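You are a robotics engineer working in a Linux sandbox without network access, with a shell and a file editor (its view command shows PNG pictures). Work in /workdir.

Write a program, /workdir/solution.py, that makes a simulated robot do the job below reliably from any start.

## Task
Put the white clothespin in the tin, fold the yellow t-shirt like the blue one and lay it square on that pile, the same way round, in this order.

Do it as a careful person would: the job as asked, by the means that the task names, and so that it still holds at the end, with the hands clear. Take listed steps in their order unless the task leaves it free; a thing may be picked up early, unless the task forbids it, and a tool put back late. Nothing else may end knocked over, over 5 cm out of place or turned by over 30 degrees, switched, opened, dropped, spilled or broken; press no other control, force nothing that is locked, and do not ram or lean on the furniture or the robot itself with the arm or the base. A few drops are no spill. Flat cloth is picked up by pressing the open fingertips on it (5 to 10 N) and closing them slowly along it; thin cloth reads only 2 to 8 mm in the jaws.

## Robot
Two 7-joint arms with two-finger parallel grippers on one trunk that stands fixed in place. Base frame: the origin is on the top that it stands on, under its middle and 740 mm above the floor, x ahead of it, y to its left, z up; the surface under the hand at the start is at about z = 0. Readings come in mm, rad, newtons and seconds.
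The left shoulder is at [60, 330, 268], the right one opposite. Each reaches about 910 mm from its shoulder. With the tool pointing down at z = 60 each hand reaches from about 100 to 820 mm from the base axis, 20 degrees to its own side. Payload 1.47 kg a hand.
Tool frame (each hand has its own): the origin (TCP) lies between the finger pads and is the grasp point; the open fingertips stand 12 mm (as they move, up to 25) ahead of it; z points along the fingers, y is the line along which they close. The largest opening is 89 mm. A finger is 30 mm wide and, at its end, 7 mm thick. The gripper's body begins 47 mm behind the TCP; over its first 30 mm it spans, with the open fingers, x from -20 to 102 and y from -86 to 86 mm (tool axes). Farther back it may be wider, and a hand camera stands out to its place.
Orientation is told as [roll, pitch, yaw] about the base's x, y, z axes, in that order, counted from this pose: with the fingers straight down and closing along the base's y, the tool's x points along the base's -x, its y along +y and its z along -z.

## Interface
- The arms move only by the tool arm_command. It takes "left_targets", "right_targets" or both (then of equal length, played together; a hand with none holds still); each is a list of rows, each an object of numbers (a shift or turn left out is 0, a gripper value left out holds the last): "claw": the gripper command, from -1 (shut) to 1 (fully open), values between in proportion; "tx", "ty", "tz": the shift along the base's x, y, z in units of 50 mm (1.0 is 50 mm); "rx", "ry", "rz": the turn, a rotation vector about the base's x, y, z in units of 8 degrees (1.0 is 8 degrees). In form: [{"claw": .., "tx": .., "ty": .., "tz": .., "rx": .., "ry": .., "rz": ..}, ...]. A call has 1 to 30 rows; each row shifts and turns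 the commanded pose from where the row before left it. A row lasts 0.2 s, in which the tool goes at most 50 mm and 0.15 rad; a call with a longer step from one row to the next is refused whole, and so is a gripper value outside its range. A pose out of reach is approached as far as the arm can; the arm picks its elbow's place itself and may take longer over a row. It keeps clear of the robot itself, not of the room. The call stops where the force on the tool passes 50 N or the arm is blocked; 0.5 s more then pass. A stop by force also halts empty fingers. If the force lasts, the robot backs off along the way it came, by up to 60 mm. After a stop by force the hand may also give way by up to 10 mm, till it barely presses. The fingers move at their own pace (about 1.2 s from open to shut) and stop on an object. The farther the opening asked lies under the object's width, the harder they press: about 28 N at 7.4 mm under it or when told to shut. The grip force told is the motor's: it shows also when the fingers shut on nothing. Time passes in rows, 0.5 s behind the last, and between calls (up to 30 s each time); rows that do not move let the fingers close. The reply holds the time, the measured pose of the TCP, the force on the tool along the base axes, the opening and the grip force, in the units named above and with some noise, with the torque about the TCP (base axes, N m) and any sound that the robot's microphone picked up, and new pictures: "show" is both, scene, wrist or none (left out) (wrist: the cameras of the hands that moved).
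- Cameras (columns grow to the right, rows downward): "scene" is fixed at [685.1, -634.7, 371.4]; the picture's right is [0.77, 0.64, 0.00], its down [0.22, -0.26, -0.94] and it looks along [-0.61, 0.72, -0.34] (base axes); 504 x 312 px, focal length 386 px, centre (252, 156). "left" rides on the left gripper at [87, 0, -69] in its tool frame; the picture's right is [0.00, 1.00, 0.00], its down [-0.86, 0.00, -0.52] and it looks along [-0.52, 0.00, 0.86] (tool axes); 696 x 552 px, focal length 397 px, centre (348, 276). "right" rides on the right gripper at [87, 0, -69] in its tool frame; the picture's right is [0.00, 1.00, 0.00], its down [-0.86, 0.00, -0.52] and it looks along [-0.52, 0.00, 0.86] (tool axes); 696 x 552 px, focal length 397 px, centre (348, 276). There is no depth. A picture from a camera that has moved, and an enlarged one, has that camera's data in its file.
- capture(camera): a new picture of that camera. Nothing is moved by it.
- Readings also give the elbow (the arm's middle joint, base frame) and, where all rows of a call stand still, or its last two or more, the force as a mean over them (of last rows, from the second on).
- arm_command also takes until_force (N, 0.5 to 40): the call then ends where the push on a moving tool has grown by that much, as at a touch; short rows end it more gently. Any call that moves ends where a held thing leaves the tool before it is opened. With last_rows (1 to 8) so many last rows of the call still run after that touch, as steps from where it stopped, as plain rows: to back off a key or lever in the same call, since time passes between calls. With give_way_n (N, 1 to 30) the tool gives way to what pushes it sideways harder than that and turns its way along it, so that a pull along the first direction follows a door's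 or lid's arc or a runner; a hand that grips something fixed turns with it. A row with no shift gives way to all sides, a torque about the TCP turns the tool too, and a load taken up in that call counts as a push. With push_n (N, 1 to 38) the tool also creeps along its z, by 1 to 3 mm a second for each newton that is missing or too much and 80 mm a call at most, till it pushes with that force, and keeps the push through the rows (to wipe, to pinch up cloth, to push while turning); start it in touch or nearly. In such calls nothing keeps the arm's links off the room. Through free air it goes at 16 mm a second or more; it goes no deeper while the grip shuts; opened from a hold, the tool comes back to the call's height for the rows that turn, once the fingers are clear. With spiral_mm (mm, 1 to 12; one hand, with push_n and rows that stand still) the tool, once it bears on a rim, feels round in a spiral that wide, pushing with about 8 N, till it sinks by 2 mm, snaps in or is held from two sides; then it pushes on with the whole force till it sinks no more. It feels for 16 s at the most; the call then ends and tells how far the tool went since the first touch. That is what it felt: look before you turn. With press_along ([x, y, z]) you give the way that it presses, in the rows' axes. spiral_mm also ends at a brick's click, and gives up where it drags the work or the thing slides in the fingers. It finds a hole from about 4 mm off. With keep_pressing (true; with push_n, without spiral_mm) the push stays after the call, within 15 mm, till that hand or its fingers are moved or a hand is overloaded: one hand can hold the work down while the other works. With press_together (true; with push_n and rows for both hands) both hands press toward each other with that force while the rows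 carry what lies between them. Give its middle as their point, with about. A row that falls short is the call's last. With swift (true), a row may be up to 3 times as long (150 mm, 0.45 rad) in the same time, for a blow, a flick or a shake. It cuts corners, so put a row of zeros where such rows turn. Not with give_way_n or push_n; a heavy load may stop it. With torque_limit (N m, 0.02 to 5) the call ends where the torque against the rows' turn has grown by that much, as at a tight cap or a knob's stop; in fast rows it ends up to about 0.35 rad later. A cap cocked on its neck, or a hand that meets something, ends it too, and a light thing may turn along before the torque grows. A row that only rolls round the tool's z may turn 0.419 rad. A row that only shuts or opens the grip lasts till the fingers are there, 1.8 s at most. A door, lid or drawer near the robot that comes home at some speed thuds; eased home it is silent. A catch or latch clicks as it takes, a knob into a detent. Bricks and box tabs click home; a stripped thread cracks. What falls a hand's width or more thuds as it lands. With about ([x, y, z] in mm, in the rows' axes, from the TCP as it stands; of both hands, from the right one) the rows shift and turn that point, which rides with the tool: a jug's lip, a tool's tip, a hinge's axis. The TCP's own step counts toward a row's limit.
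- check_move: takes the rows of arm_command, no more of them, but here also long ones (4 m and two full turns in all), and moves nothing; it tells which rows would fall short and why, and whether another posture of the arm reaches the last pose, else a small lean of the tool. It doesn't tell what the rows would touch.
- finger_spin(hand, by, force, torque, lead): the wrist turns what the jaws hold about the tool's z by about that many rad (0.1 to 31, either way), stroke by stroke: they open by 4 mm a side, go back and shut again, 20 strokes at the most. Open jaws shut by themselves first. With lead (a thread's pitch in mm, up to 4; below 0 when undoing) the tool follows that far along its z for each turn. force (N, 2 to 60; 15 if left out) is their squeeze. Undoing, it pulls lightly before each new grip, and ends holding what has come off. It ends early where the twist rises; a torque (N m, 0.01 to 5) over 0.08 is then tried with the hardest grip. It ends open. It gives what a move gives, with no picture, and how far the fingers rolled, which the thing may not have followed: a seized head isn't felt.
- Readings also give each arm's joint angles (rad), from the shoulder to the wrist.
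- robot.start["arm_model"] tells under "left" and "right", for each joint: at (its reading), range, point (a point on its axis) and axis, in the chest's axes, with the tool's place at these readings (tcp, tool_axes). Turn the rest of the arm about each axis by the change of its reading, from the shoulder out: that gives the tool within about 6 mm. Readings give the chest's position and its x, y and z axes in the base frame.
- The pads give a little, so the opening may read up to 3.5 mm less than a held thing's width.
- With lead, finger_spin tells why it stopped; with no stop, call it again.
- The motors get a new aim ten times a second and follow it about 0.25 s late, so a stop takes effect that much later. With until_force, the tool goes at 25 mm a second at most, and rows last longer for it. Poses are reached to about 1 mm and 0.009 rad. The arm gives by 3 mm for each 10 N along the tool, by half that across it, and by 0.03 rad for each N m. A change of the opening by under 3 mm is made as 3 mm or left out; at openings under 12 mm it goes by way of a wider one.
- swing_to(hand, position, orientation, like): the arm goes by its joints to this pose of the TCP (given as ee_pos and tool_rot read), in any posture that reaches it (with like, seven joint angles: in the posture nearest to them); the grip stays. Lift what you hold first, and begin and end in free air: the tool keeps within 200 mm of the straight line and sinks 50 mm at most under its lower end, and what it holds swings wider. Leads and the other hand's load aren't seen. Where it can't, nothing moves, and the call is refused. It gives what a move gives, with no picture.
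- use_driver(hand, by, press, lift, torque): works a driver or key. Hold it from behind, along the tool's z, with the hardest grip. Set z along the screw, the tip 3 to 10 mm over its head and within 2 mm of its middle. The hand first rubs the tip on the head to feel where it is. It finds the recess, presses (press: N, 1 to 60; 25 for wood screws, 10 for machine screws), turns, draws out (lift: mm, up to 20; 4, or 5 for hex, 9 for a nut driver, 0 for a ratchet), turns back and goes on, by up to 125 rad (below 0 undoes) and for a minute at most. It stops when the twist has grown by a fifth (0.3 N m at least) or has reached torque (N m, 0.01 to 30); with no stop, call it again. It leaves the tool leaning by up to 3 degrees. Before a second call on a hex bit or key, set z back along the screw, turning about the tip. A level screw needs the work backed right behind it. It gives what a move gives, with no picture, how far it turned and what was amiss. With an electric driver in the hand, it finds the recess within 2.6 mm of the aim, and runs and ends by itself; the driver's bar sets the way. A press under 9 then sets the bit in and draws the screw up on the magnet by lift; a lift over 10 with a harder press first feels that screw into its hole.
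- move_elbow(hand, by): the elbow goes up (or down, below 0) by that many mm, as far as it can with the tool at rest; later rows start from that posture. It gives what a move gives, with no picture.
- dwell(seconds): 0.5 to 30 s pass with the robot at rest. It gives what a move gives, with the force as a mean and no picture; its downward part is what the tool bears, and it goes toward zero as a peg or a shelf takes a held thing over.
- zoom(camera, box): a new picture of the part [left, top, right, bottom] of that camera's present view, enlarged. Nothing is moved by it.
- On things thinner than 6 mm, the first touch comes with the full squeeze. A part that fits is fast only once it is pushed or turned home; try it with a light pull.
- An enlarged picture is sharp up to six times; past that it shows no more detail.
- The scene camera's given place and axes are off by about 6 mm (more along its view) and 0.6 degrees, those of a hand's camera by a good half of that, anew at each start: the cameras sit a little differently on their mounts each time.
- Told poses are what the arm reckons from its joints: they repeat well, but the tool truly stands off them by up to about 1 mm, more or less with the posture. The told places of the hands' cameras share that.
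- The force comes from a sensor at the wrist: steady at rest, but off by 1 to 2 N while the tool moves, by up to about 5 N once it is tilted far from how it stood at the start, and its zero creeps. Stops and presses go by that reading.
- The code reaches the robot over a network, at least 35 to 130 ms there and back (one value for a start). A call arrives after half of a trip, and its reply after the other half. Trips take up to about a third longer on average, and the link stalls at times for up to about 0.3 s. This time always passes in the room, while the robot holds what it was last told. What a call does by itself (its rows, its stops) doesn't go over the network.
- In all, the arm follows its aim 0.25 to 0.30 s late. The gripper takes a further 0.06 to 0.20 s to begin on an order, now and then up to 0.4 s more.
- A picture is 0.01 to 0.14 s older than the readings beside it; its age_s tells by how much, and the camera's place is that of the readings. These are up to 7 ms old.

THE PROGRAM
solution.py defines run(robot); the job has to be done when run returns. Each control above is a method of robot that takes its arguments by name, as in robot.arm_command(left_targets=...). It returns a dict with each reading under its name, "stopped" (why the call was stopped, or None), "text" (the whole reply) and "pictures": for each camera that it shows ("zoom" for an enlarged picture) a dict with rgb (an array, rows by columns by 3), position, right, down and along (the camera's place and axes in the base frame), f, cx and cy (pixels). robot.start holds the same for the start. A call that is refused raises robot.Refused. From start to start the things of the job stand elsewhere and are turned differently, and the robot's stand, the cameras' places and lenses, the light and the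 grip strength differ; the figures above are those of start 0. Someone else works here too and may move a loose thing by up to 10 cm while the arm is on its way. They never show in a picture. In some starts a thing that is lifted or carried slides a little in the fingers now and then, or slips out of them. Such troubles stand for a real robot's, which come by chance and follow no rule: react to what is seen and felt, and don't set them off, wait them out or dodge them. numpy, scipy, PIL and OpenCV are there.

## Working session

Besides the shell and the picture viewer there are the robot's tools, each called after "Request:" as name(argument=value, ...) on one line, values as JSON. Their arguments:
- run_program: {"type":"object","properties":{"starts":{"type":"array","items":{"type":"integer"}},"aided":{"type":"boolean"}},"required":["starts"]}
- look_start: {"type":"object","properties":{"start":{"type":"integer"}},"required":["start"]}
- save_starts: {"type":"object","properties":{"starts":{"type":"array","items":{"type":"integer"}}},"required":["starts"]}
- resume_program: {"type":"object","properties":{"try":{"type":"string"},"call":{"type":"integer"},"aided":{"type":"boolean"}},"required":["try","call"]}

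Start 0 reads:
t: 0.0
left_ee_pos: [363.4, 147.2, 322.4]
left_tool_rot: [0.0, 0.0, 0.004]
left_contact_force: [0.0, 0.0, 0.0]
left_wrist_torque: [0.0, 0.0, 0.0]
left_grip_width: 88.7
left_grip_force: 0.0
left_joint angles: [1.072, -0.473, -0.417, 2.178, -0.188, 1.405, -2.412]
left_elbow: [35.1, 420.1, 551.2]
right_ee_pos: [410.9, -213.5, 326.2]
right_tool_rot: [0.0, 0.0, -0.002]
right_contact_force: [0.0, 0.0, 0.0]
right_wrist_torque: [0.0, 0.0, 0.0]
right_grip_width: 88.7
right_grip_force: 0.1
right_joint angles: [1.377, -0.592, -0.792, 2.105, -0.41, 1.485, -2.426]
right_elbow: [70.9, -467.0, 531.9]
chest position: [-0.1, -0.0, 268.1]
chest axes: [[1.0, -0.0004, 0.0], [0.0004, 1.0, 0.0], [0.0, 0.0, 1.0]]
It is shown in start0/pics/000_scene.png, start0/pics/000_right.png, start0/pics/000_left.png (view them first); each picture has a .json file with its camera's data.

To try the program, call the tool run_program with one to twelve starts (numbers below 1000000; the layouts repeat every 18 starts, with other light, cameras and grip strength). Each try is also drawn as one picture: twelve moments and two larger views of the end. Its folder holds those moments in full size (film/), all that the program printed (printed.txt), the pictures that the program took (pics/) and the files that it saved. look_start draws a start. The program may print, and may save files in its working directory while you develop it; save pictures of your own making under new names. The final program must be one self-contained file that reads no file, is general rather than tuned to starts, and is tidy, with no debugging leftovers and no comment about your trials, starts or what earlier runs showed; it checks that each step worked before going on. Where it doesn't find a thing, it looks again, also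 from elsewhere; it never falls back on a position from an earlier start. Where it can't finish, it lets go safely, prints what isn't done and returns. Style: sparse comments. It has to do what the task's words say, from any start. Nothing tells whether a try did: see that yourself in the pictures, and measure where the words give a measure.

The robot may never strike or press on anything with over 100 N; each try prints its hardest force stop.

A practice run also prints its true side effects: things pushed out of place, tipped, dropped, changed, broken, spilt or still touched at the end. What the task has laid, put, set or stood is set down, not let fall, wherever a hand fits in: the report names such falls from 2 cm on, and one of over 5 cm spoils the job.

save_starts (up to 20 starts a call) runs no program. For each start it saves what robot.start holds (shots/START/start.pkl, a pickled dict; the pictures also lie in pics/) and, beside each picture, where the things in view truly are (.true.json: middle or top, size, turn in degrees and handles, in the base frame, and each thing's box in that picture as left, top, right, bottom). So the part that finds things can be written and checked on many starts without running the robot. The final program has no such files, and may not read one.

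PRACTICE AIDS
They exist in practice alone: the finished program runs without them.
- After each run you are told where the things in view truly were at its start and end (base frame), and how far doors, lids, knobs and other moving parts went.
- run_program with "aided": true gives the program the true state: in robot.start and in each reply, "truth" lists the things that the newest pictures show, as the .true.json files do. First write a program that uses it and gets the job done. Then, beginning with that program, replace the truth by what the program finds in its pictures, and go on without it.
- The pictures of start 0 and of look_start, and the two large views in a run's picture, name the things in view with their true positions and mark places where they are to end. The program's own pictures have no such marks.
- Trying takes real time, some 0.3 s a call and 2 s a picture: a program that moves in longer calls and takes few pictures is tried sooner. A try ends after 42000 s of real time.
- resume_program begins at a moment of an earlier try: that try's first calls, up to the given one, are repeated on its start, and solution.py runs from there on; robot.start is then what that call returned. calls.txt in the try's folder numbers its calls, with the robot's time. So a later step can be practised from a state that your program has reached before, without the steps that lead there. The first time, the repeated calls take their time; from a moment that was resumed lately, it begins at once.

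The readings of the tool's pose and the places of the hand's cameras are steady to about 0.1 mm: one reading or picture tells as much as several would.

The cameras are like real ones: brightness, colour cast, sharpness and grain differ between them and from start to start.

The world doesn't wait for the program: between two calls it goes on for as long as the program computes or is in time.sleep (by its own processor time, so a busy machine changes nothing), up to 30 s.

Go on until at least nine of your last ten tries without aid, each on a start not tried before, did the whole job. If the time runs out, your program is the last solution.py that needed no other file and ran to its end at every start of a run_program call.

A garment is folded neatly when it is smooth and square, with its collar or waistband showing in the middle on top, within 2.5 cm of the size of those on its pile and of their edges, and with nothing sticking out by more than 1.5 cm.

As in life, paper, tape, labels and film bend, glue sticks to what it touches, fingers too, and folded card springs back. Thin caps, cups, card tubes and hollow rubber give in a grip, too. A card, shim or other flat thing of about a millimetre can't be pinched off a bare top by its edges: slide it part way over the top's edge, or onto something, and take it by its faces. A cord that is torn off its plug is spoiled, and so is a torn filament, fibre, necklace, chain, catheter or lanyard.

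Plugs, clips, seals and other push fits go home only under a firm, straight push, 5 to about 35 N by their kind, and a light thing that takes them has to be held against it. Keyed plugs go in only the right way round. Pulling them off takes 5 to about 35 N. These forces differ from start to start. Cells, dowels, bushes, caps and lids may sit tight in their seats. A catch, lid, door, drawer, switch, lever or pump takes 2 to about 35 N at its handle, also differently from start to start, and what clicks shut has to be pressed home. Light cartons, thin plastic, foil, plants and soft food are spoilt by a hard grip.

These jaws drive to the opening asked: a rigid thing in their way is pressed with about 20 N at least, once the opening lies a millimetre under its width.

```bash
cd /workdir; ls -laR . | head -50; cat start0/pics/*.json; python3 -c "import cv2, scipy, numpy; print(cv2.__version__, scipy.__version__, numpy.__version__)"; nproc; free -g
```

```text
.:
total 16
drwxr-xr-x  4 agent agent 4096 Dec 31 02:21 .
drwxr-xr-x 22 root  root  4096 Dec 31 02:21 ..
drwxr-xr-x  2 agent agent 4096 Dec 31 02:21 pics
drwxr-xr-x  3 agent agent 4096 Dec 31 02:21 start0

./pics:
total 8
drwxr-xr-x 2 agent agent 4096 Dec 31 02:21 .
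drwxr-xr-x 4 agent agent 4096 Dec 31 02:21 ..

./start0:
total 12
drwxr-xr-x 3 agent agent 4096 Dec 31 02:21 .
drwxr-xr-x 4 agent agent 4096 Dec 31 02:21 ..
drwxr-xr-x 2 agent agent 4096 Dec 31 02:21 pics

./start0/pics:
total 1264
drwxr-xr-x 2 agent agent   4096 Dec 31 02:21 .
drwxr-xr-x 3 agent agent   4096 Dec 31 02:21 ..
-rw-r--r-- 1 agent agent    191 Jan  1  1970 000_left.json
-rw-r--r-- 1 agent agent 481677 Jan  1  1970 000_left.png
-rw-r--r-- 1 agent agent    192 Jan  1  1970 000_right.json
-rw-r--r-- 1 agent agent 538357 Jan  1  1970 000_right.png
-rw-r--r-- 1 agent agent    195 Jan  1  1970 000_scene.json
-rw-r--r-- 1 agent agent 248108 Jan  1  1970 000_scene.png
{"position": [276.6, 146.5, 391.1], "right": [-0.0045, 1.0, -0.0004], "down": [0.8561, 0.004, 0.5169], "along": [0.5169, 0.002, -0.8561], "f": 397.3, "cx": 348.0, "cy": 276.0, "age_s": 0.073}{"position": [323.9, -213.5, 395.2], "right": [-0.0004, 1.0, -0.0002], "down": [0.8559, 0.0005, 0.5171], "along": [0.5171, -0.0, -0.8559], "f": 397.3, "cx": 348.0, "cy": 276.0, "age_s": 0.085}{"position": [685.1, -634.7, 371.4], "right": [0.7656, 0.6434, 0.0], "down": [0.2178, -0.2592, -0.9409], "along": [-0.6054, 0.7203, -0.3386], "f": 386.5, "cx": 252.0, "cy": 156.0, "age_s": 0.086}4.12.0 1.16.1 2.3.5
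2
               total        used        free      shared  buff/cache   available
Mem:               3           0           3           0           0           3
Swap:              0           0           0
```

View /workdir/start0/pics/000_scene.png

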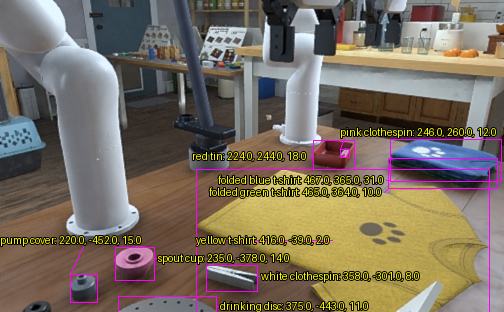

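View /workdir/start0/pics/000_right.png

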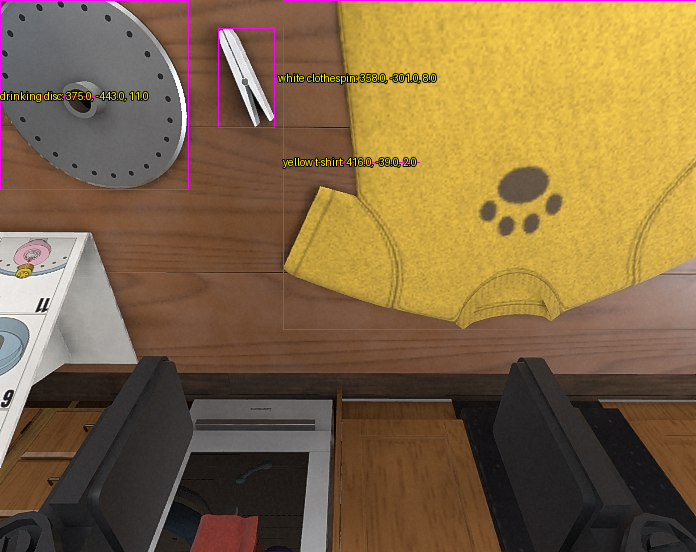

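View /workdir/start0/pics/000_left.png

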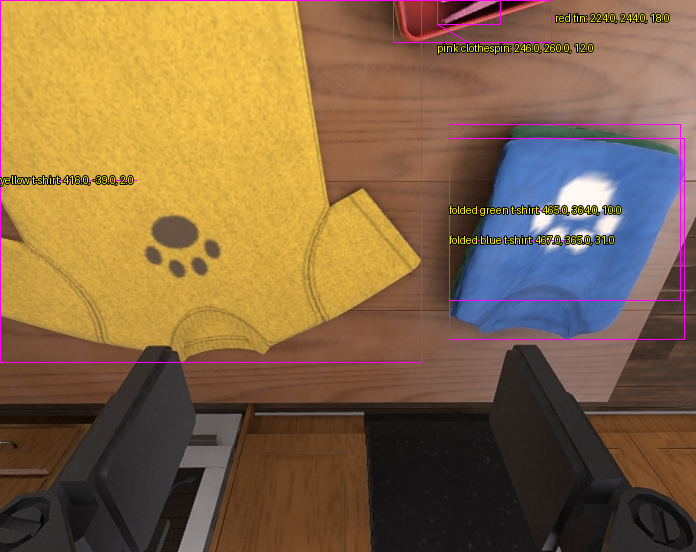

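Request:
save_starts(starts=[0,1,2,3,4,5,6,7,8,9,10,11,12,13,14,15,16,17])

```text
shots/0: start.pkl, pics/000_scene.true.json, pics/000_right.true.json, pics/000_left.true.json
shots/1: start.pkl, pics/000_scene.true.json, pics/000_right.true.json, pics/000_left.true.json
shots/2: start.pkl, pics/000_scene.true.json, pics/000_right.true.json, pics/000_left.true.json
shots/3: start.pkl, pics/000_scene.true.json, pics/000_right.true.json, pics/000_left.true.json
shots/4: start.pkl, pics/000_scene.true.json, pics/000_right.true.json, pics/000_left.true.json
shots/5: start.pkl, pics/000_scene.true.json, pics/000_right.true.json, pics/000_left.true.json
shots/6: start.pkl, pics/000_scene.true.json, pics/000_right.true.json, pics/000_left.true.json
shots/7: start.pkl, pics/000_scene.true.json, pics/000_right.true.json, pics/000_left.true.json
shots/8: start.pkl, pics/000_scene.true.json, pics/000_right.true.json, pics/000_left.true.json
shots/9: start.pkl, pics/000_scene.true.json, pics/000_right.true.json, pics/000_left.true.json
shots/10: start.pkl, pics/000_scene.true.json, pics/000_right.true.json, pics/000_left.true.json
shots/11: start.pkl, pics/000_scene.true.json, pics/000_right.true.json, pics/000_left.true.json
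shots/12: start.pkl, pics/000_scene.true.json, pics/000_right.true.json, pics/000_left.true.json
shots/13: start.pkl, pics/000_scene.true.json, pics/000_right.true.json, pics/000_left.true.json
shots/14: start.pkl, pics/000_scene.true.json, pics/000_right.true.json, pics/000_left.true.json
shots/15: start.pkl, pics/000_scene.true.json, pics/000_right.true.json, pics/000_left.true.json
shots/16: start.pkl, pics/000_scene.true.json, pics/000_right.true.json, pics/000_left.true.json
shots/17: start.pkl, pics/000_scene.true.json, pics/000_right.true.json, pics/000_left.true.json
```

```bash
cd /workdir; ls shots/0 shots/0/pics; cat shots/0/pics/000_scene.true.json; echo; cat shots/0/pics/000_left.true.json; echo; python3 -c "
import pickle
s=pickle.load(open('shots/0/start.pkl','rb'))
for k,v in s.items():
    if k=='pictures':
        for c,p in v.items(): print(c,{a:(b if a!='rgb' else b.shape) for a,b in p.items()})
    else: print(k,':',v)
"
```

```text
shots/0:
pics
start.pkl

shots/0/pics:
000_left.json
000_left.png
000_left.true.json
000_right.json
000_right.png
000_right.true.json
000_scene.json
000_scene.png
000_scene.true.json
{"time_s": 0.0, "things": [{"name": "white clothespin", "centre": [358.0, -301.0, 8.0], "size": [76.0, 17.0, 16.0], "yaw": 19.0, "tilt": 0, "foot_top_z": [0.0, 16.0], "box": [206, 265, 257, 291]}, {"name": "yellow t-shirt", "centre": [416.0, -39.0, 2.0], "corners": [[206.0, -233.0, 2.0], [561.0, -276.0, 3.0], [499.0, 225.0, 3.0], [166.0, 98.0, 2.0]], "top_z": 8.0, "own_corners": [[166.0, 98.0, 2.0], [206.0, -233.0, 2.0], [561.0, -276.0, 3.0], [499.0, 225.0, 3.0]], "lies_open": 1.0, "neck": [617.0, -15.0, 2.0], "box": [196, 169, 489, 312]}, {"name": "pink clothespin", "centre": [246.0, 260.0, 12.0], "size": [76.0, 17.0, 16.0], "yaw": -72.0,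 "tilt": 0, "foot_top_z": [4.0, 20.0], "box": [340, 149, 349, 157]}, {"name": "red tin", "centre": [224.0, 244.0, 18.0], "size": [125.0, 85.0, 35.0], "yaw": -75.0, "tilt": 0, "foot_top_z": [0.0, 35.0], "box": [313, 140, 354, 169]}, {"name": "folded blue t-shirt", "centre": [467.0, 365.0, 31.0], "size": [189.0, 229.0, 21.0], "yaw": -95.0, "tilt": 0, "foot_top_z": [21.0, 42.0], "box": [390, 139, 501, 181]}, {"name": "spout cup", "centre": [235.0, -378.0, 14.0], "size": [54.0, 54.0, 28.0], "yaw": -90.0, "tilt": 0, "foot_top_z": [0.0, 28.0], "box": [115, 247, 154, 280]}, {"name": "folded green t-shirt", "centre": [465.0, 364.0, 10.0], "size": [189.0, 229.0, 21.0], "yaw": -98.0, "tilt": 0, "foot_top_z": [-2.0, 22.0], "box": [388, 158, 497, 188]}, {"name": "drinking disc", "centre": [375.0, -443.0, 11.0], "size": [168.0, 168.0, 22.0], "yaw": -90.0, "tilt": 0, "foot_top_z": [0.0, 22.0], "box": [118, 296, 216, 312]}, {"name": "pump cover", "centre": [220.0, -452.0, 15.0], "size": [32.0, 32.0, 29.0], "yaw": -90.0, "tilt": 0, "foot_top_z": [0.0, 29.0], "box": [70, 274, 97, 302]}]}
{"time_s": 0.0, "things": [{"name": "white clothespin", "centre": [358.0, -301.0, 8.0], "size": [76.0, 17.0, 16.0], "yaw": 19.0, "tilt": 0, "foot_top_z": [0.0, 16.0]}, {"name": "yellow t-shirt", "centre": [416.0, -39.0, 2.0], "corners": [[206.0, -233.0, 2.0], [561.0, -276.0, 3.0], [499.0, 225.0, 3.0], [166.0, 98.0, 2.0]], "top_z": 8.0, "own_corners": [[166.0, 98.0, 2.0], [206.0, -233.0, 2.0], [561.0, -276.0, 3.0], [499.0, 225.0, 3.0]], "lies_open": 1.0, "neck": [617.0, -15.0, 2.0], "box": [0, 0, 421, 362]}, {"name": "pink clothespin", "centre": [246.0, 260.0, 12.0], "size": [76.0, 17.0, 16.0], "yaw": -72.0, "tilt": 0, "foot_top_z": [4.0, 20.0], "box": [437, 0, 500, 24]}, {"name": "red tin", "centre": [224.0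, 244.0, 18.0], "size": [125.0, 85.0, 35.0], "yaw": -75.0, "tilt": 0, "foot_top_z": [0.0, 35.0], "box": [393, 0, 551, 42]}, {"name": "folded blue t-shirt", "centre": [467.0, 365.0, 31.0], "size": [189.0, 229.0, 21.0], "yaw": -95.0, "tilt": 0, "foot_top_z": [21.0, 42.0], "box": [449, 138, 684, 339]}, {"name": "spout cup", "centre": [235.0, -378.0, 14.0], "size": [54.0, 54.0, 28.0], "yaw": -90.0, "tilt": 0, "foot_top_z": [0.0, 28.0]}, {"name": "folded green t-shirt", "centre": [465.0, 364.0, 10.0], "size": [189.0, 229.0, 21.0], "yaw": -98.0, "tilt": 0, "foot_top_z": [-2.0, 22.0], "box": [449, 124, 680, 300]}, {"name": "drinking disc", "centre": [375.0, -443.0, 11.0], "size": [168.0, 168.0, 22.0], "yaw": -90.0, "tilt": 0, "foot_top_z": [0.0, 22.0]}, {"name": "pump cover", "centre": [220.0, -452.0, 15.0], "size": [32.0, 32.0, 29.0], "yaw": -90.0, "tilt": 0, "foot_top_z": [0.0, 29.0]}]}
stopped : None
text : t: 0.0
left_ee_pos: [363.4, 147.2, 322.4]
left_tool_rot: [0.0, 0.0, 0.004]
left_contact_force: [0.0, 0.0, 0.0]
left_wrist_torque: [0.0, 0.0, 0.0]
left_grip_width: 88.7
left_grip_force: 0.0
left_joint angles: [1.072, -0.473, -0.417, 2.178, -0.188, 1.405, -2.412]
left_elbow: [35.1, 420.1, 551.2]
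right_ee_pos: [410.9, -213.5, 326.2]
right_tool_rot: [0.0, 0.0, -0.002]
right_contact_force: [0.0, 0.0, 0.0]
right_wrist_torque: [0.0, 0.0, 0.0]
right_grip_width: 88.7
right_grip_force: 0.1
right_joint angles: [1.377, -0.592, -0.792, 2.105, -0.41, 1.485, -2.426]
right_elbow: [70.9, -467.0, 531.9]
chest position: [-0.1, -0.0, 268.1]
chest axes: [[1.0, -0.0004, 0.0], [0.0004, 1.0, 0.0], [0.0, 0.0, 1.0]]
t : 0.0
left_ee_pos : [363.4, 147.2, 322.4]
left_tool_rot : [0.0, 0.0, 0.004]
left_contact_force : [0.0, 0.0, 0.0]
left_wrist_torque : [0.0, 0.0, 0.0]
left_grip_width : 88.7
left_grip_force : 0.0
left_joint angles : [1.072, -0.473, -0.417, 2.178, -0.188, 1.405, -2.412]
left_elbow : [35.1, 420.1, 551.2]
right_ee_pos : [410.9, -213.5, 326.2]
right_tool_rot : [0.0, 0.0, -0.002]
right_contact_force : [0.0, 0.0, 0.0]
right_wrist_torque : [0.0, 0.0, 0.0]
right_grip_width : 88.7
right_grip_force : 0.1
right_joint angles : [1.377, -0.592, -0.792, 2.105, -0.41, 1.485, -2.426]
right_elbow : [70.9, -467.0, 531.9]
chest position : [-0.1, -0.0, 268.1]
chest axes : [[1.0, -0.0004, 0.0], [0.0004, 1.0, 0.0], [0.0, 0.0, 1.0]]
scene {'position': array([ 685.1, -634.7,  371.4]), 'right': array([0.7656, 0.6434, 0.    ]), 'down': array([ 0.2178, -0.2592, -0.9409]), 'along': array([-0.6054,  0.7203, -0.3386]), 'f': 386.5, 'cx': 252.0, 'cy': 156.0, 'age_s': 0.086, 'rgb': (312, 504, 3)}
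right {'position': array([ 323.9, -213.5,  395.2]), 'right': array([-4.e-04,  1.e+00, -2.e-04]), 'down': array([8.559e-01, 5.000e-04, 5.171e-01]), 'along': array([ 0.5171, -0.    , -0.8559]), 'f': 397.3, 'cx': 348.0, 'cy': 276.0, 'age_s': 0.085, 'rgb': (552, 696, 3)}
left {'position': array([276.6, 146.5, 391.1]), 'right': array([-4.5e-03,  1.0e+00, -4.0e-04]), 'down': array([0.8561, 0.004 , 0.5169]), 'along': array([ 0.5169,  0.002 , -0.8561]), 'f': 397.3, 'cx': 348.0, 'cy': 276.0, 'age_s': 0.073, 'rgb': (552, 696, 3)}
arm_model : {'left': {'at': [1.07076, -0.47368, -0.41731, 2.17747, -0.1878, 1.40534, -2.4117], 'range': [[-3.05433, 3.05433], [-2.02458, 2.05949], [-3.05433, 3.05433], [-0.05236, 3.15905], [-3.05433, 3.05433], [-1.65806, 3.10669], [-3.05433, 3.05433]], 'point': [[60.0, 330.0, 0.0], [60.0, 330.0, 0.0], [-4.1, 447.3, 260.8], [35.1, 420.0, 282.7], [306.6, 198.1, 301.3], [306.6, 198.1, 301.3], [363.4, 147.6, 204.3]], 'axis': [[0.0, 0.0, -1.0], [0.8776, 0.4795, 0.0], [0.2187, -0.4003, -0.8899], [0.6294, 0.7548, -0.1849], [-0.7373, 0.6551, 0.1649], [0.6641, 0.7476, -0.0007], [0.0006, 0.0004, 1.0]], 'slides': [False, False, False, False, False, False, False], 'tcp': [363.3, 147.6, 54.5], 'tool_axes': [[-1.0, -0.0036, 0.0006], [-0.0036, 1.0, -0.0004], [-0.0006, -0.0004, -1.0]]}, 'right': {'at': [1.37759, -0.59132, -0.7922, 2.10574, -0.40998, 1.48475, -2.42513], 'range': [[-3.05433, 3.05433], [-2.02458, 2.05949], [-3.05433, 3.05433], [-0.05236, 3.15905], [-3.05433, 3.05433], [-1.65806, 3.10669], [-3.05433, 3.05433]], 'point': [[60.0, -330.0, 0.0], [60.0, -330.0, 0.0], [28.6, -490.3, 243.3], [71.2, -467.4, 263.8], [353.6, -262.9, 305.1], [353.6, -262.9, 305.1], [411.0, -213.1, 208.0]], 'axis': [[0.0, 0.0, 1.0], [-0.9814, 0.1921, 0.0], [-0.1071, -0.5471, 0.8302], [-0.5757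, 0.7149, 0.3969], [0.752, 0.6535, -0.0864], [-0.656, 0.7548, -0.0003], [-0.0002, -0.0005, -1.0]], 'slides': [False, False, False, False, False, False, False], 'tcp': [410.9, -213.2, 58.2], 'tool_axes': [[-1.0, 0.001, 0.0002], [0.001, 1.0, -0.0005], [-0.0002, -0.0005, -1.0]]}}
```

```bash
cd /workdir; mkdir -p dev out; cat > dev/montage.py <<'E'
import pickle,sys,numpy as np,cv2
def tile(n):
    s=pickle.load(open(f'shots/{n}/start.pkl','rb'))
    P=s['pictures']
    a=cv2.resize(P['scene']['rgb'],(646,400));b=cv2.resize(P['right']['rgb'],(504,400),interpolation=cv2.INTER_AREA);c=cv2.resize(P['left']['rgb'],(504,400),interpolation=cv2.INTER_AREA)
    t=np.hstack([a,b,c]).copy()
    cv2.putText(t,str(n),(5,30),0,1,(255,0,255),2)
    return t
ns=[int(a) for a in sys.argv[2:]]
cv2.imwrite(sys.argv[1],np.vstack([tile(n) for n in ns])[...,::-1])
E
python3 dev/montage.py out/m0.png 0 1 2; python3 dev/montage.py out/m1.png 3 4 5;python3 dev/montage.py out/m2.png 6 7 8;python3 dev/montage.py out/m3.png 9 10 11;python3 dev/montage.py out/m4.png 12 13 14;python3 dev/montage.py out/m5.png 15 16 17
```

```text
(no output)
```

View /workdir/out/m0.png

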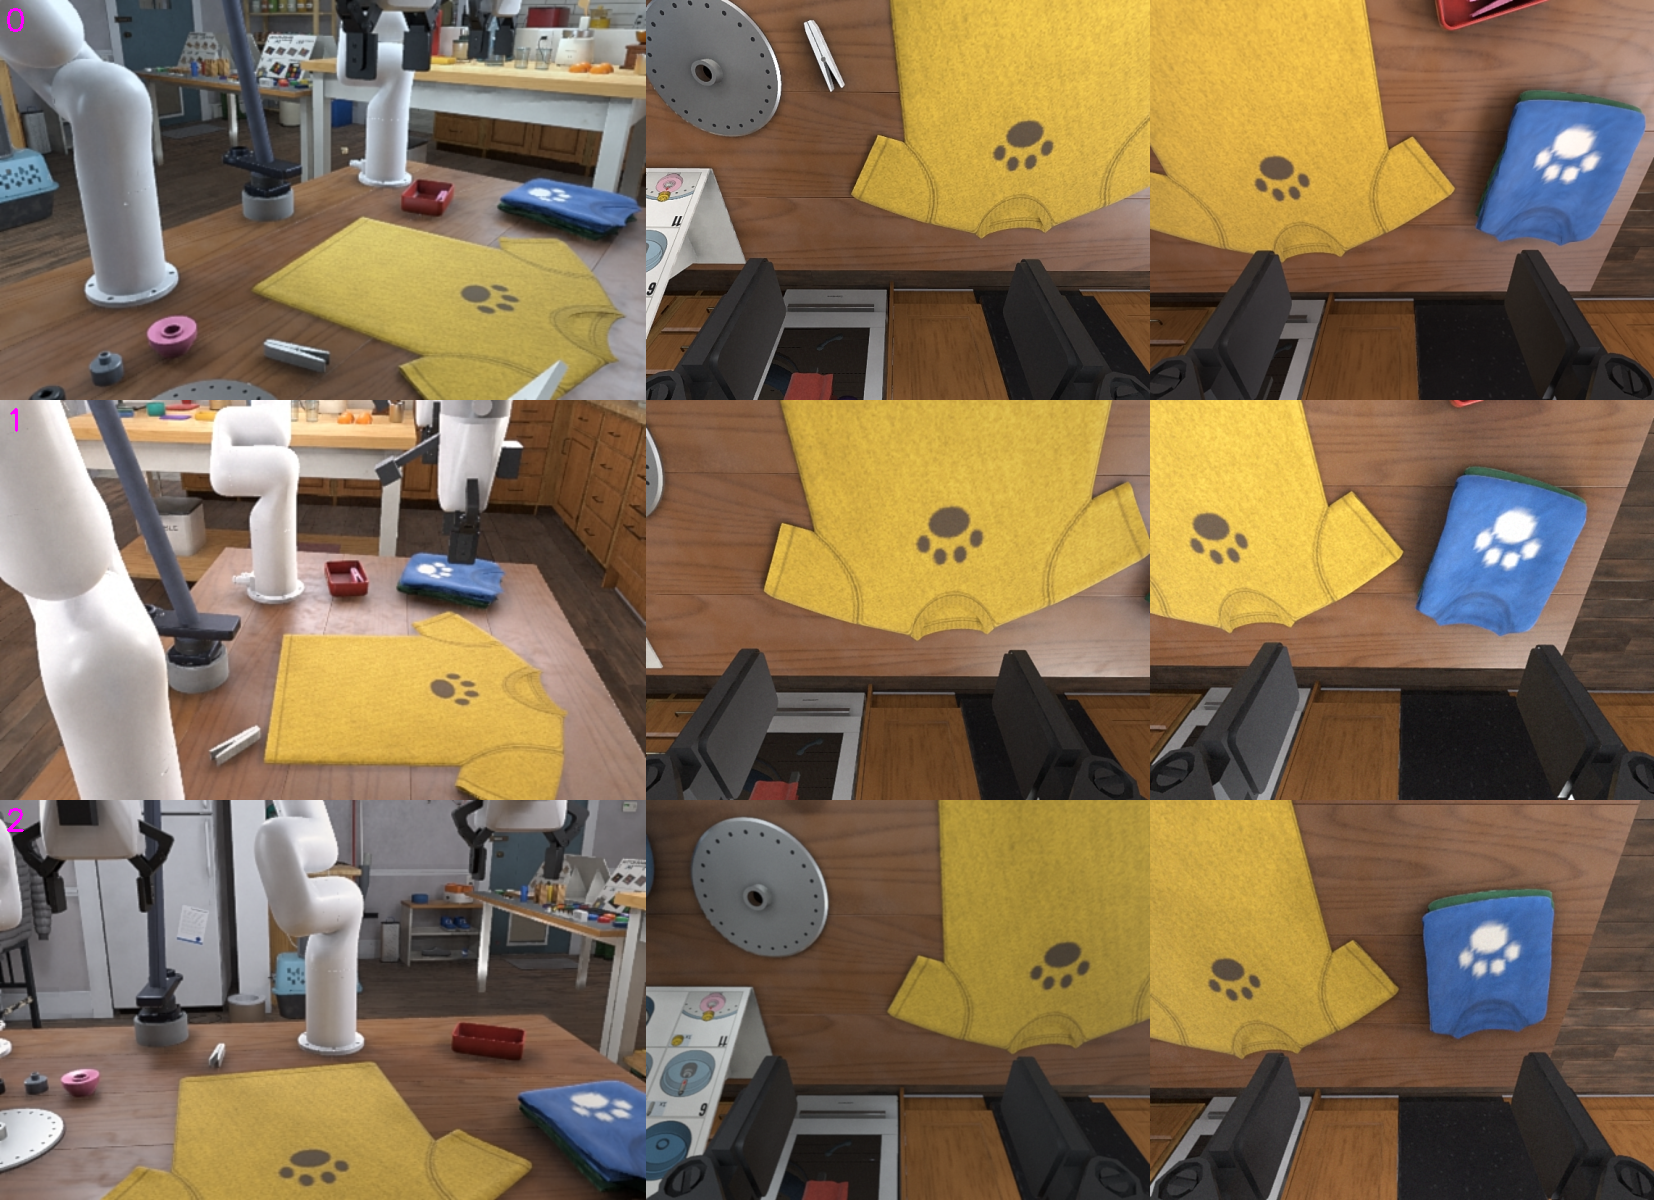

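View /workdir/out/m1.png

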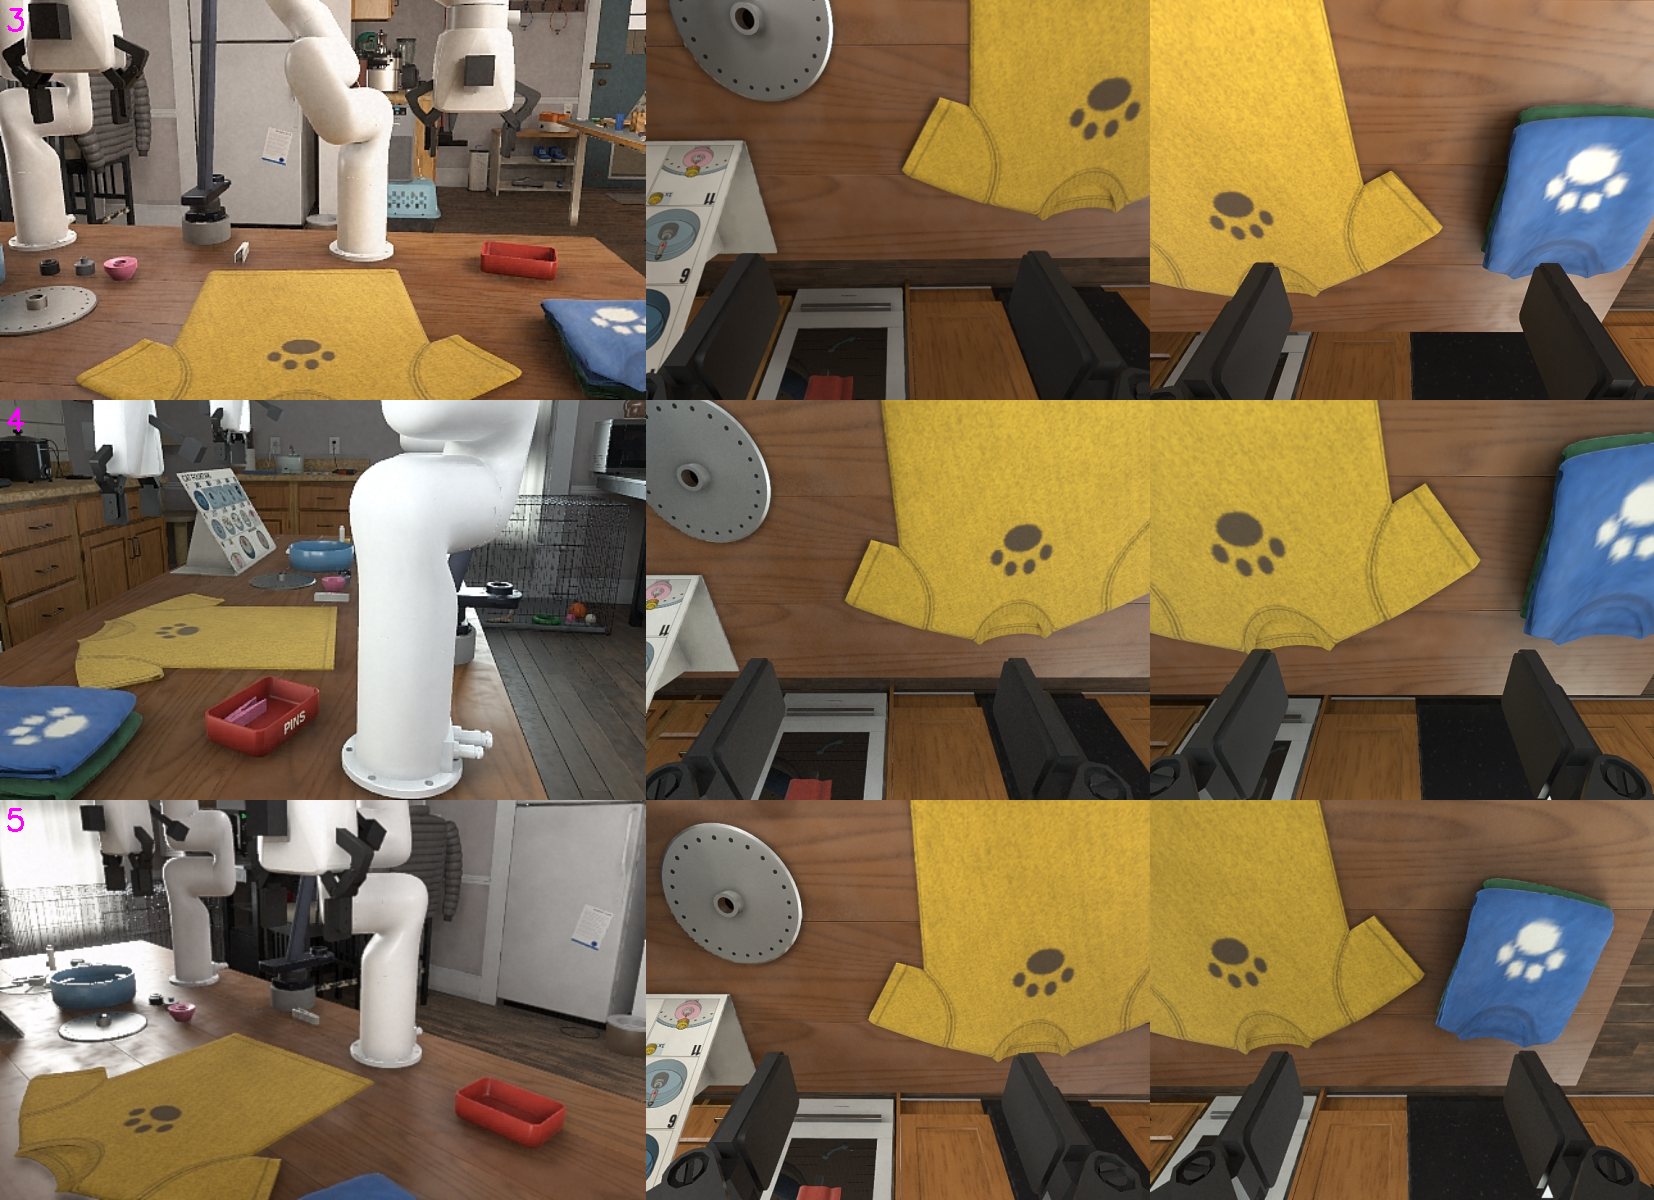

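View /workdir/out/m2.png

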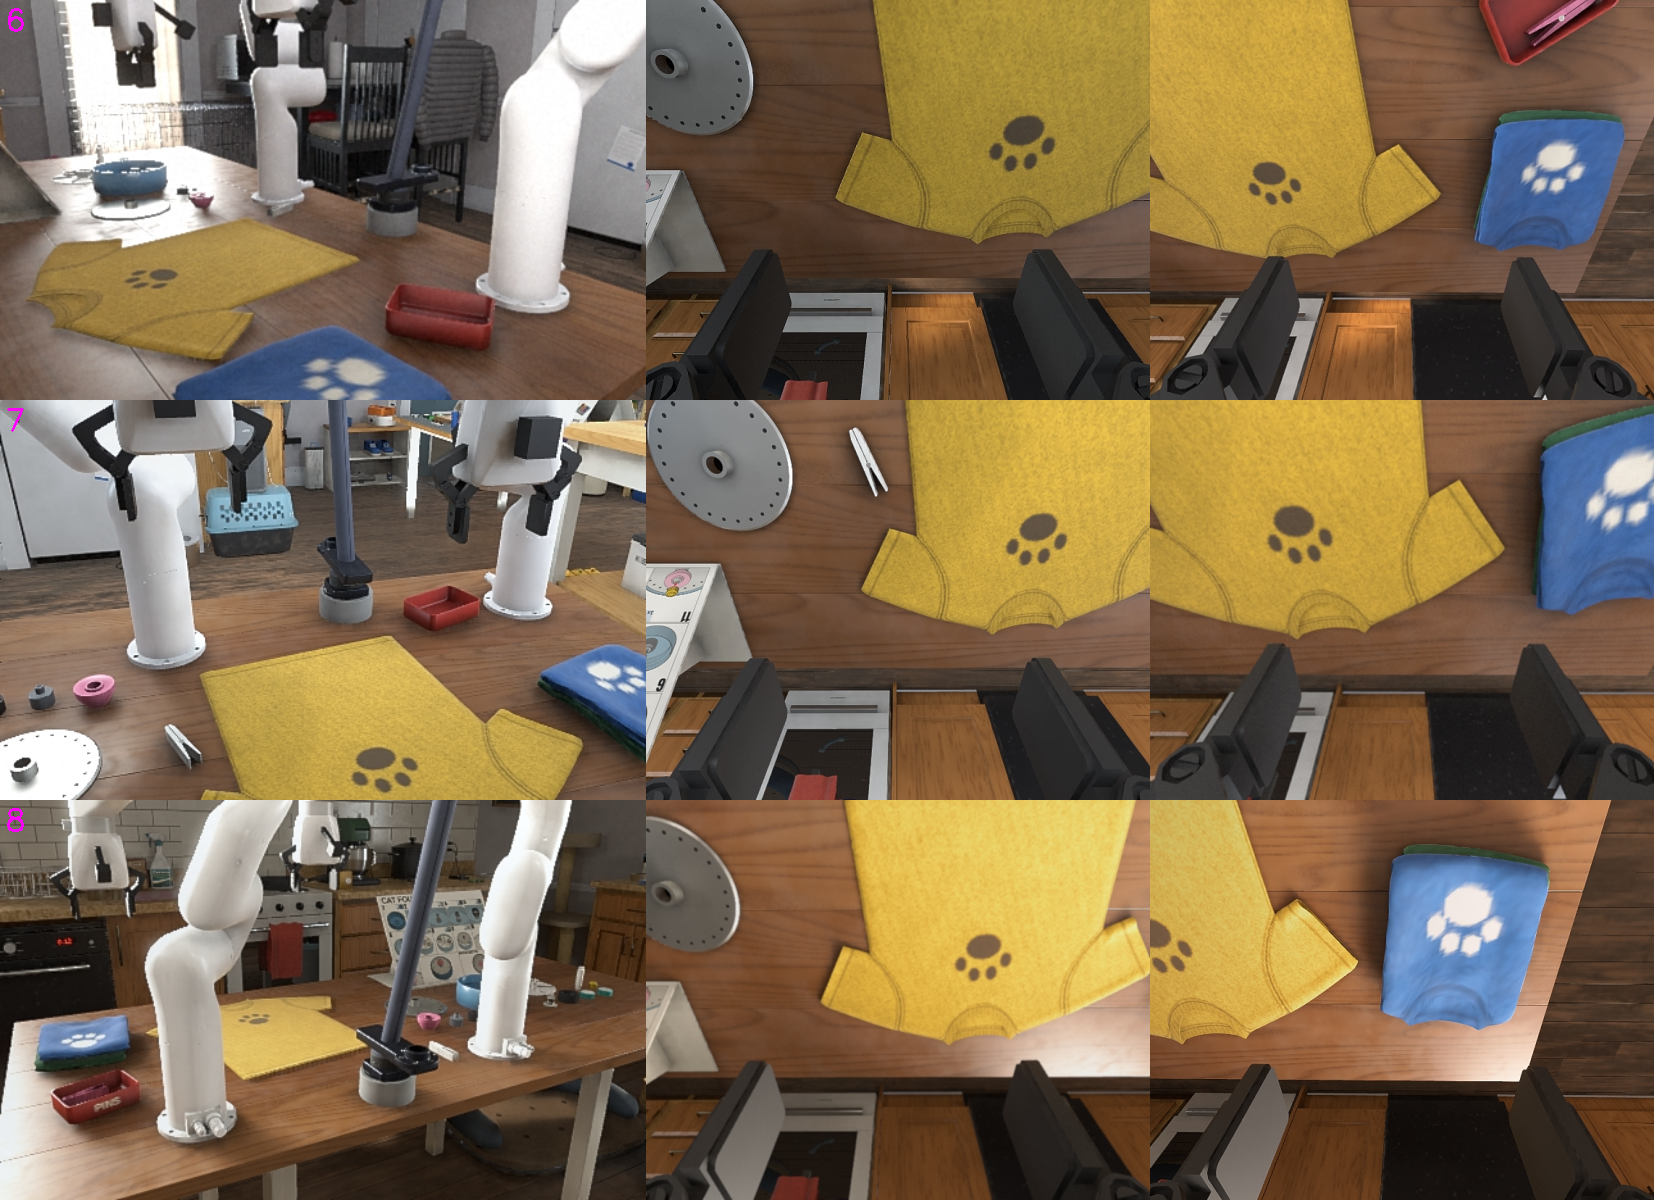

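```bash
cd /workdir; python3 -c "
import json
for n in range(18):
    T={}
    for c in ['scene','left','right']:
        for t in json.load(open(f'shots/{n}/pics/000_{c}.true.json'))['things']: T[t['name']]=t
    print('==',n)
    for k,t in T.items():
        if 'corners' in t: print('  ',k,t['centre'],[[int(a) for a in c[:2]] for c in t['own_corners']],t.get('neck'),t['top_z'])
        elif any(w in k for w in ['clothespin','tin','shirt']): print('  ',k,[int(a) for a in t['centre']],[int(a) for a in t['size']],t['yaw'])
    print('   other:',[(k,[int(a) for a in t['centre'][:2]]) for k,t in T.items() if not any(w in k for w in ['clothespin','tin','shirt'])])
"
```

```text
== 0
   white clothespin [358, -301, 8] [76, 17, 16] 19.0
   yellow t-shirt [416.0, -39.0, 2.0] [[166, 98], [206, -233], [561, -276], [499, 225]] [617.0, -15.0, 2.0] 8.0
   pink clothespin [246, 260, 12] [76, 17, 16] -72.0
   red tin [224, 244, 18] [125, 85, 35] -75.0
   folded blue t-shirt [467, 365, 31] [189, 229, 21] -95.0
   folded green t-shirt [465, 364, 10] [189, 229, 21] -98.0
   other: [('spout cup', [235, -378]), ('drinking disc', [375, -443]), ('pump cover', [220, -452])]
== 1
   white clothespin [113, -159, 8] [76, 17, 16] -128.0
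   yellow t-shirt [366.0, 11.0, 2.0] [[116, 148], [156, -183], [511, -226], [449, 275]] [567.0, 35.0, 2.0] 8.0
   folded blue t-shirt [453, 408, 31] [189, 229, 21] -102.0
   folded green t-shirt [451, 408, 10] [189, 229, 21] -104.0
   pink clothespin [234, 400, 12] [76, 17, 16] -73.0
   red tin [211, 384, 18] [125, 85, 35] -76.0
   other: [('drinking disc', [325, -393])]
== 2
   white clothespin [119, 121, 8] [76, 17, 16] -5.0Traceback (most recent call last):
  File "<string>", line 10, in <module>
    elif any(w in k for w in ['clothespin','tin','shirt']): print('  ',k,[int(a) for a in t['centre']],[int(a) for a in t['size']],t['yaw'])
                                                                                          ~^^^^^^^^^^
KeyError: 'centre'
```

```bash
cd /workdir; python3 -c "
import json
for n in range(18):
    T={}
    for c in ['scene','left','right']:
        for t in json.load(open(f'shots/{n}/pics/000_{c}.true.json'))['things']: T[t['name']]=t
    print('==',n)
    for k,t in T.items():
        if 'own_corners' in t: print('  ',k,t['centre'],[[int(a) for a in c[:2]] for c in t['own_corners']],t.get('neck'),t['top_z'])
        elif 'centre' not in t: pass
        elif any(w in k for w in ['clothespin',' tin','blue t-shirt']): print('  ',k,[int(a) for a in t['centre']],[int(a) for a in t['size']],t['yaw'])
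    print('   other:',[(k,[int(a) for a in t.get('centre',t.get('top',[]))[:2]]) for k,t in T.items() if not any(w in k for w in ['clothespin',' tin','shirt'])][:5])
" | cut -c1-200
```

```text
== 0
   white clothespin [358, -301, 8] [76, 17, 16] 19.0
   yellow t-shirt [416.0, -39.0, 2.0] [[166, 98], [206, -233], [561, -276], [499, 225]] [617.0, -15.0, 2.0] 8.0
   pink clothespin [246, 260, 12] [76, 17, 16] -72.0
   red tin [224, 244, 18] [125, 85, 35] -75.0
   folded blue t-shirt [467, 365, 31] [189, 229, 21] -95.0
   other: [('spout cup', [235, -378]), ('drinking disc', [375, -443]), ('pump cover', [220, -452])]
== 1
   white clothespin [113, -159, 8] [76, 17, 16] -128.0
   yellow t-shirt [366.0, 11.0, 2.0] [[116, 148], [156, -183], [511, -226], [449, 275]] [567.0, 35.0, 2.0] 8.0
   folded blue t-shirt [453, 408, 31] [189, 229, 21] -102.0
   pink clothespin [234, 400, 12] [76, 17, 16] -73.0
   red tin [211, 384, 18] [125, 85, 35] -76.0
   other: [('drinking disc', [325, -393])]
== 2
   white clothespin [119, 121, 8] [76, 17, 16] -5.0
   yellow t-shirt [416.0, 261.0, 2.0] [[166, 398], [207, 67], [561, 24], [500, 525]] [618.0, 285.0, 2.0] 8.0
   folded blue t-shirt [455, 662, 31] [189, 229, 21] -82.0
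   red tin [117, 619, 18] [125, 85, 35] -117.0
   other: [('tin', [117, 619]), ('spout cup', [235, -78]), ('drinking disc', [375, -143]), ('pump cover', [220, -152]), ('pump motor', [225, -215])]
== 3
   white clothespin [106, 104, 8] [76, 17, 16] 3.0
   yellow t-shirt [416.0, 261.0, 2.0] [[166, 398], [207, 67], [561, 24], [499, 525]] [617.0, 285.0, 2.0] 8.0
   folded blue t-shirt [448, 676, 31] [189, 229, 21] -89.0
   red tin [134, 611, 18] [125, 85, 35] -105.0
   other: [('tin', [134, 611]), ('drinking disc', [375, -143]), ('spout cup', [235, -78]), ('pump cover', [220, -152]), ('pump motor', [225, -215])]
== 4
   white clothespin [226, -291, 8] [76, 17, 16] 0.0
   yellow t-shirt [416.0, -39.0, 2.0] [[166, 98], [206, -233], [561, -276], [499, 225]] [617.0, -15.0, 2.0] 8.0
   folded blue t-shirt [480, 376, 31] [189, 229, 21] -85.0
   pink clothespin [250, 278, 12] [76, 17, 16] -109.0
   red tin [223, 279, 18] [125, 85, 35] -112.0
   other: [('tin', [223, 279]), ('spout cup', [235, -378]), ('drinking disc', [375, -443]), ('pump cover', [220, -452])]
== 5
   white clothespin [45, 98, 8] [76, 17, 16] -93.0
   yellow t-shirt [416.0, 261.0, 2.0] [[166, 398], [207, 67], [561, 24], [499, 525]] [617.0, 285.0, 2.0] 8.0
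   folded blue t-shirt [487, 654, 31] [189, 229, 21] -99.0
   red tin [117, 599, 18] [125, 85, 35] -90.0
   other: [('tin', [117, 599]), ('spout cup', [235, -78]), ('drinking disc', [375, -143]), ('pump cover', [220, -152]), ('pump motor', [225, -215])]
== 6
   white clothespin [116, -228, 8] [76, 17, 16] 18.0
   yellow t-shirt [416.0, -39.0, 2.0] [[166, 98], [206, -233], [561, -276], [499, 225]] [617.0, -15.0, 2.0] 8.0
   red tin [234, 327, 18] [125, 85, 35] -57.0
   pink clothespin [250, 350, 12] [76, 17, 16] -54.0
   folded blue t-shirt [474, 380, 31] [189, 229, 21] -88.0
   other: [('tin', [234, 327]), ('spout cup', [235, -378]), ('drinking disc', [375, -443]), ('pump cover', [220, -452])]
== 7
   white clothespin [323, -314, 8] [76, 17, 16] 24.0
   yellow t-shirt [366.0, -89.0, 2.0] [[116, 48], [156, -283], [511, -326], [449, 175]] [567.0, -65.0, 2.0] 8.0
   folded blue t-shirt [407, 299, 31] [189, 229, 21] -75.0
   red tin [62, 167, 18] [125, 85, 35] -71.0
   other: [('drinking disc', [325, -493]), ('spout cup', [185, -428]), ('pump cover', [170, -502])]
== 8
   white clothespin [93, -205, 8] [76, 17, 16] -176.0
   yellow t-shirt [414.0, 75.0, 2.0] [[166, 215], [202, -116], [555, -164], [500, 338]] [616.0, 97.0, 2.0] 10.0
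   folded blue t-shirt [472, 471, 31] [189, 229, 21] -94.0
   pink clothespin [214, 488, 12] [76, 17, 16] -69.0
   red tin [192, 471, 18] [125, 85, 35] -72.0
   other: [('tin', [192, 471]), ('spout cup', [235, -278]), ('drinking disc', [375, -343])]
== 9
   white clothespin [333, -267, 8] [76, 17, 16] -17.0
   yellow t-shirt [416.0, -39.0, 2.0] [[166, 98], [206, -233], [561, -276], [499, 225]] [617.0, -15.0, 2.0] 8.0
   folded blue t-shirt [522, 342, 31] [189, 229, 21] -75.0
   red tin [316, 323, 18] [125, 85, 35] -84.0
   other: [('spout cup', [235, -378]), ('drinking disc', [375, -443]), ('pump cover', [220, -452])]
== 10
   white clothespin [348, 58, 8] [76, 17, 16] -2.0
   yellow t-shirt [416.0, 261.0, 2.0] [[166, 398], [207, 67], [561, 24], [500, 525]] [618.0, 285.0, 2.0] 8.0
   folded blue t-shirt [486, 644, 31] [189, 229, 21] -74.0
   red tin [138, 601, 18] [125, 85, 35] -125.0
   other: [('tin', [138, 601]), ('drinking disc', [375, -143]), ('spout cup', [235, -78]), ('pump cover', [220, -152])]
== 11
   white clothespin [354, -19, 8] [76, 17, 16] -9.0
   yellow t-shirt [416.0, 261.0, 2.0] [[166, 398], [207, 67], [561, 24], [500, 525]] [618.0, 285.0, 2.0] 8.0
   folded blue t-shirt [505, 663, 31] [189, 229, 21] -94.0
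   red tin [117, 554, 18] [125, 85, 35] -95.0
   other: [('tin', [117, 554]), ('drinking disc', [375, -143]), ('spout cup', [235, -78]), ('pump cover', [220, -152]), ('pump motor', [225, -215])]
== 12
   white clothespin [241, -373, 8] [76, 17, 16] 173.0
   yellow t-shirt [416.0, -89.0, 2.0] [[166, 48], [206, -283], [561, -326], [499, 175]] [617.0, -65.0, 2.0] 8.0
   folded blue t-shirt [509, 299, 31] [189, 229, 21] -82.0
   red tin [278, 208, 18] [125, 85, 35] -66.0
   other: [('spout cup', [235, -428]), ('drinking disc', [375, -493]), ('pump cover', [220, -502]), ('pump motor', [225, -565])]
== 13
   white clothespin [127, -146, 8] [76, 17, 16] -7.0
   yellow t-shirt [416.0, 61.0, 2.0] [[166, 198], [206, -133], [561, -176], [500, 325]] [618.0, 85.0, 2.0] 8.0
   pink clothespin [248, 322, 12] [76, 17, 16] -83.0
   red tin [223, 310, 18] [125, 85, 35] -86.0
   folded blue t-shirt [499, 461, 31] [189, 229, 21] -79.0
   other: [('tin', [223, 310]), ('spout cup', [235, -278]), ('drinking disc', [375, -343]), ('pump cover', [220, -352])]
== 14
   white clothespin [65, -178, 8] [76, 17, 16] -2.0
   yellow t-shirt [366.0, 11.0, 2.0] [[116, 148], [156, -183], [511, -226], [449, 275]] [567.0, 35.0, 2.0] 8.0
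   folded blue t-shirt [488, 399, 31] [189, 229, 21] -93.0
   pink clothespin [272, 395, 12] [76, 17, 16] -114.0
   red tin [244, 398, 18] [125, 85, 35] -117.0
   other: []
== 15
   white clothespin [235, -2, 8] [76, 17, 16] -25.0
   yellow t-shirt [416.0, 261.0, 2.0] [[166, 398], [207, 67], [561, 24], [500, 525]] [618.0, 285.0, 2.0] 8.0
   folded blue t-shirt [463, 655, 31] [189, 229, 21] -99.0
   red tin [174, 594, 18] [125, 85, 35] -95.0
   other: [('tin', [174, 594]), ('drinking disc', [375, -143]), ('spout cup', [235, -78]), ('pump cover', [220, -152]), ('pump motor', [225, -215])]
== 16
   white clothespin [73, -89, 8] [76, 17, 16] 149.0
   yellow t-shirt [416.0, 61.0, 2.0] [[166, 198], [207, -133], [561, -176], [499, 325]] [617.0, 85.0, 2.0] 8.0
   folded blue t-shirt [464, 469, 31] [189, 229, 21] -91.0
   pink clothespin [230, 391, 12] [76, 17, 16] -73.0
   red tin [207, 375, 18] [125, 85, 35] -76.0
   other: []
== 17
   white clothespin [160, 77, 8] [76, 17, 16] -104.0
   yellow t-shirt [416.0, 261.0, 2.0] [[166, 398], [207, 67], [561, 24], [500, 525]] [618.0, 285.0, 2.0] 8.0
   folded blue t-shirt [494, 657, 31] [189, 229, 21] -94.0
   red tin [179, 563, 18] [125, 85, 35] -86.0
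   other: [('tin', [179, 563]), ('drinking disc', [375, -143]), ('spout cup', [235, -78]), ('pump cover', [220, -152])]
```

Request:
look_start(start=2)

```text
t: 0.0
left_ee_pos: [350.4, 536.4, 342.2]
left_tool_rot: [-0.002, -0.002, 0.0]
left_contact_force: [0.0, 0.0, 0.0]
left_wrist_torque: [0.0, 0.0, 0.0]
left_grip_width: 88.8
left_grip_force: 0.1
left_joint angles: [-0.77, -0.417, 0.117, 2.117, 0.051, 1.44, 2.473]
left_elbow: [13.0, 275.9, 557.2]
right_ee_pos: [390.5, 31.3, 312.8]
right_tool_rot: [0.002, 0.0, -0.002]
right_contact_force: [0.0, 0.0, 0.0]
right_wrist_torque: [0.0, 0.0, 0.0]
right_grip_width: 88.8
right_grip_force: 0.0
right_joint angles: [0.747, 0.035, 0.084, 1.758, -0.002, 1.349, -2.307]
right_elbow: [103.0, -284.0, 558.9]
chest position: [-0.1, -0.1, 268.1]
chest axes: [[1.0, -0.0004, 0.0], [0.0004, 1.0, 0.0], [0.0, 0.0, 1.0]]
pictures: runs/002_start2/pics/000_scene.png, runs/002_start2/pics/000_right.png, runs/002_start2/pics/000_left.png
```

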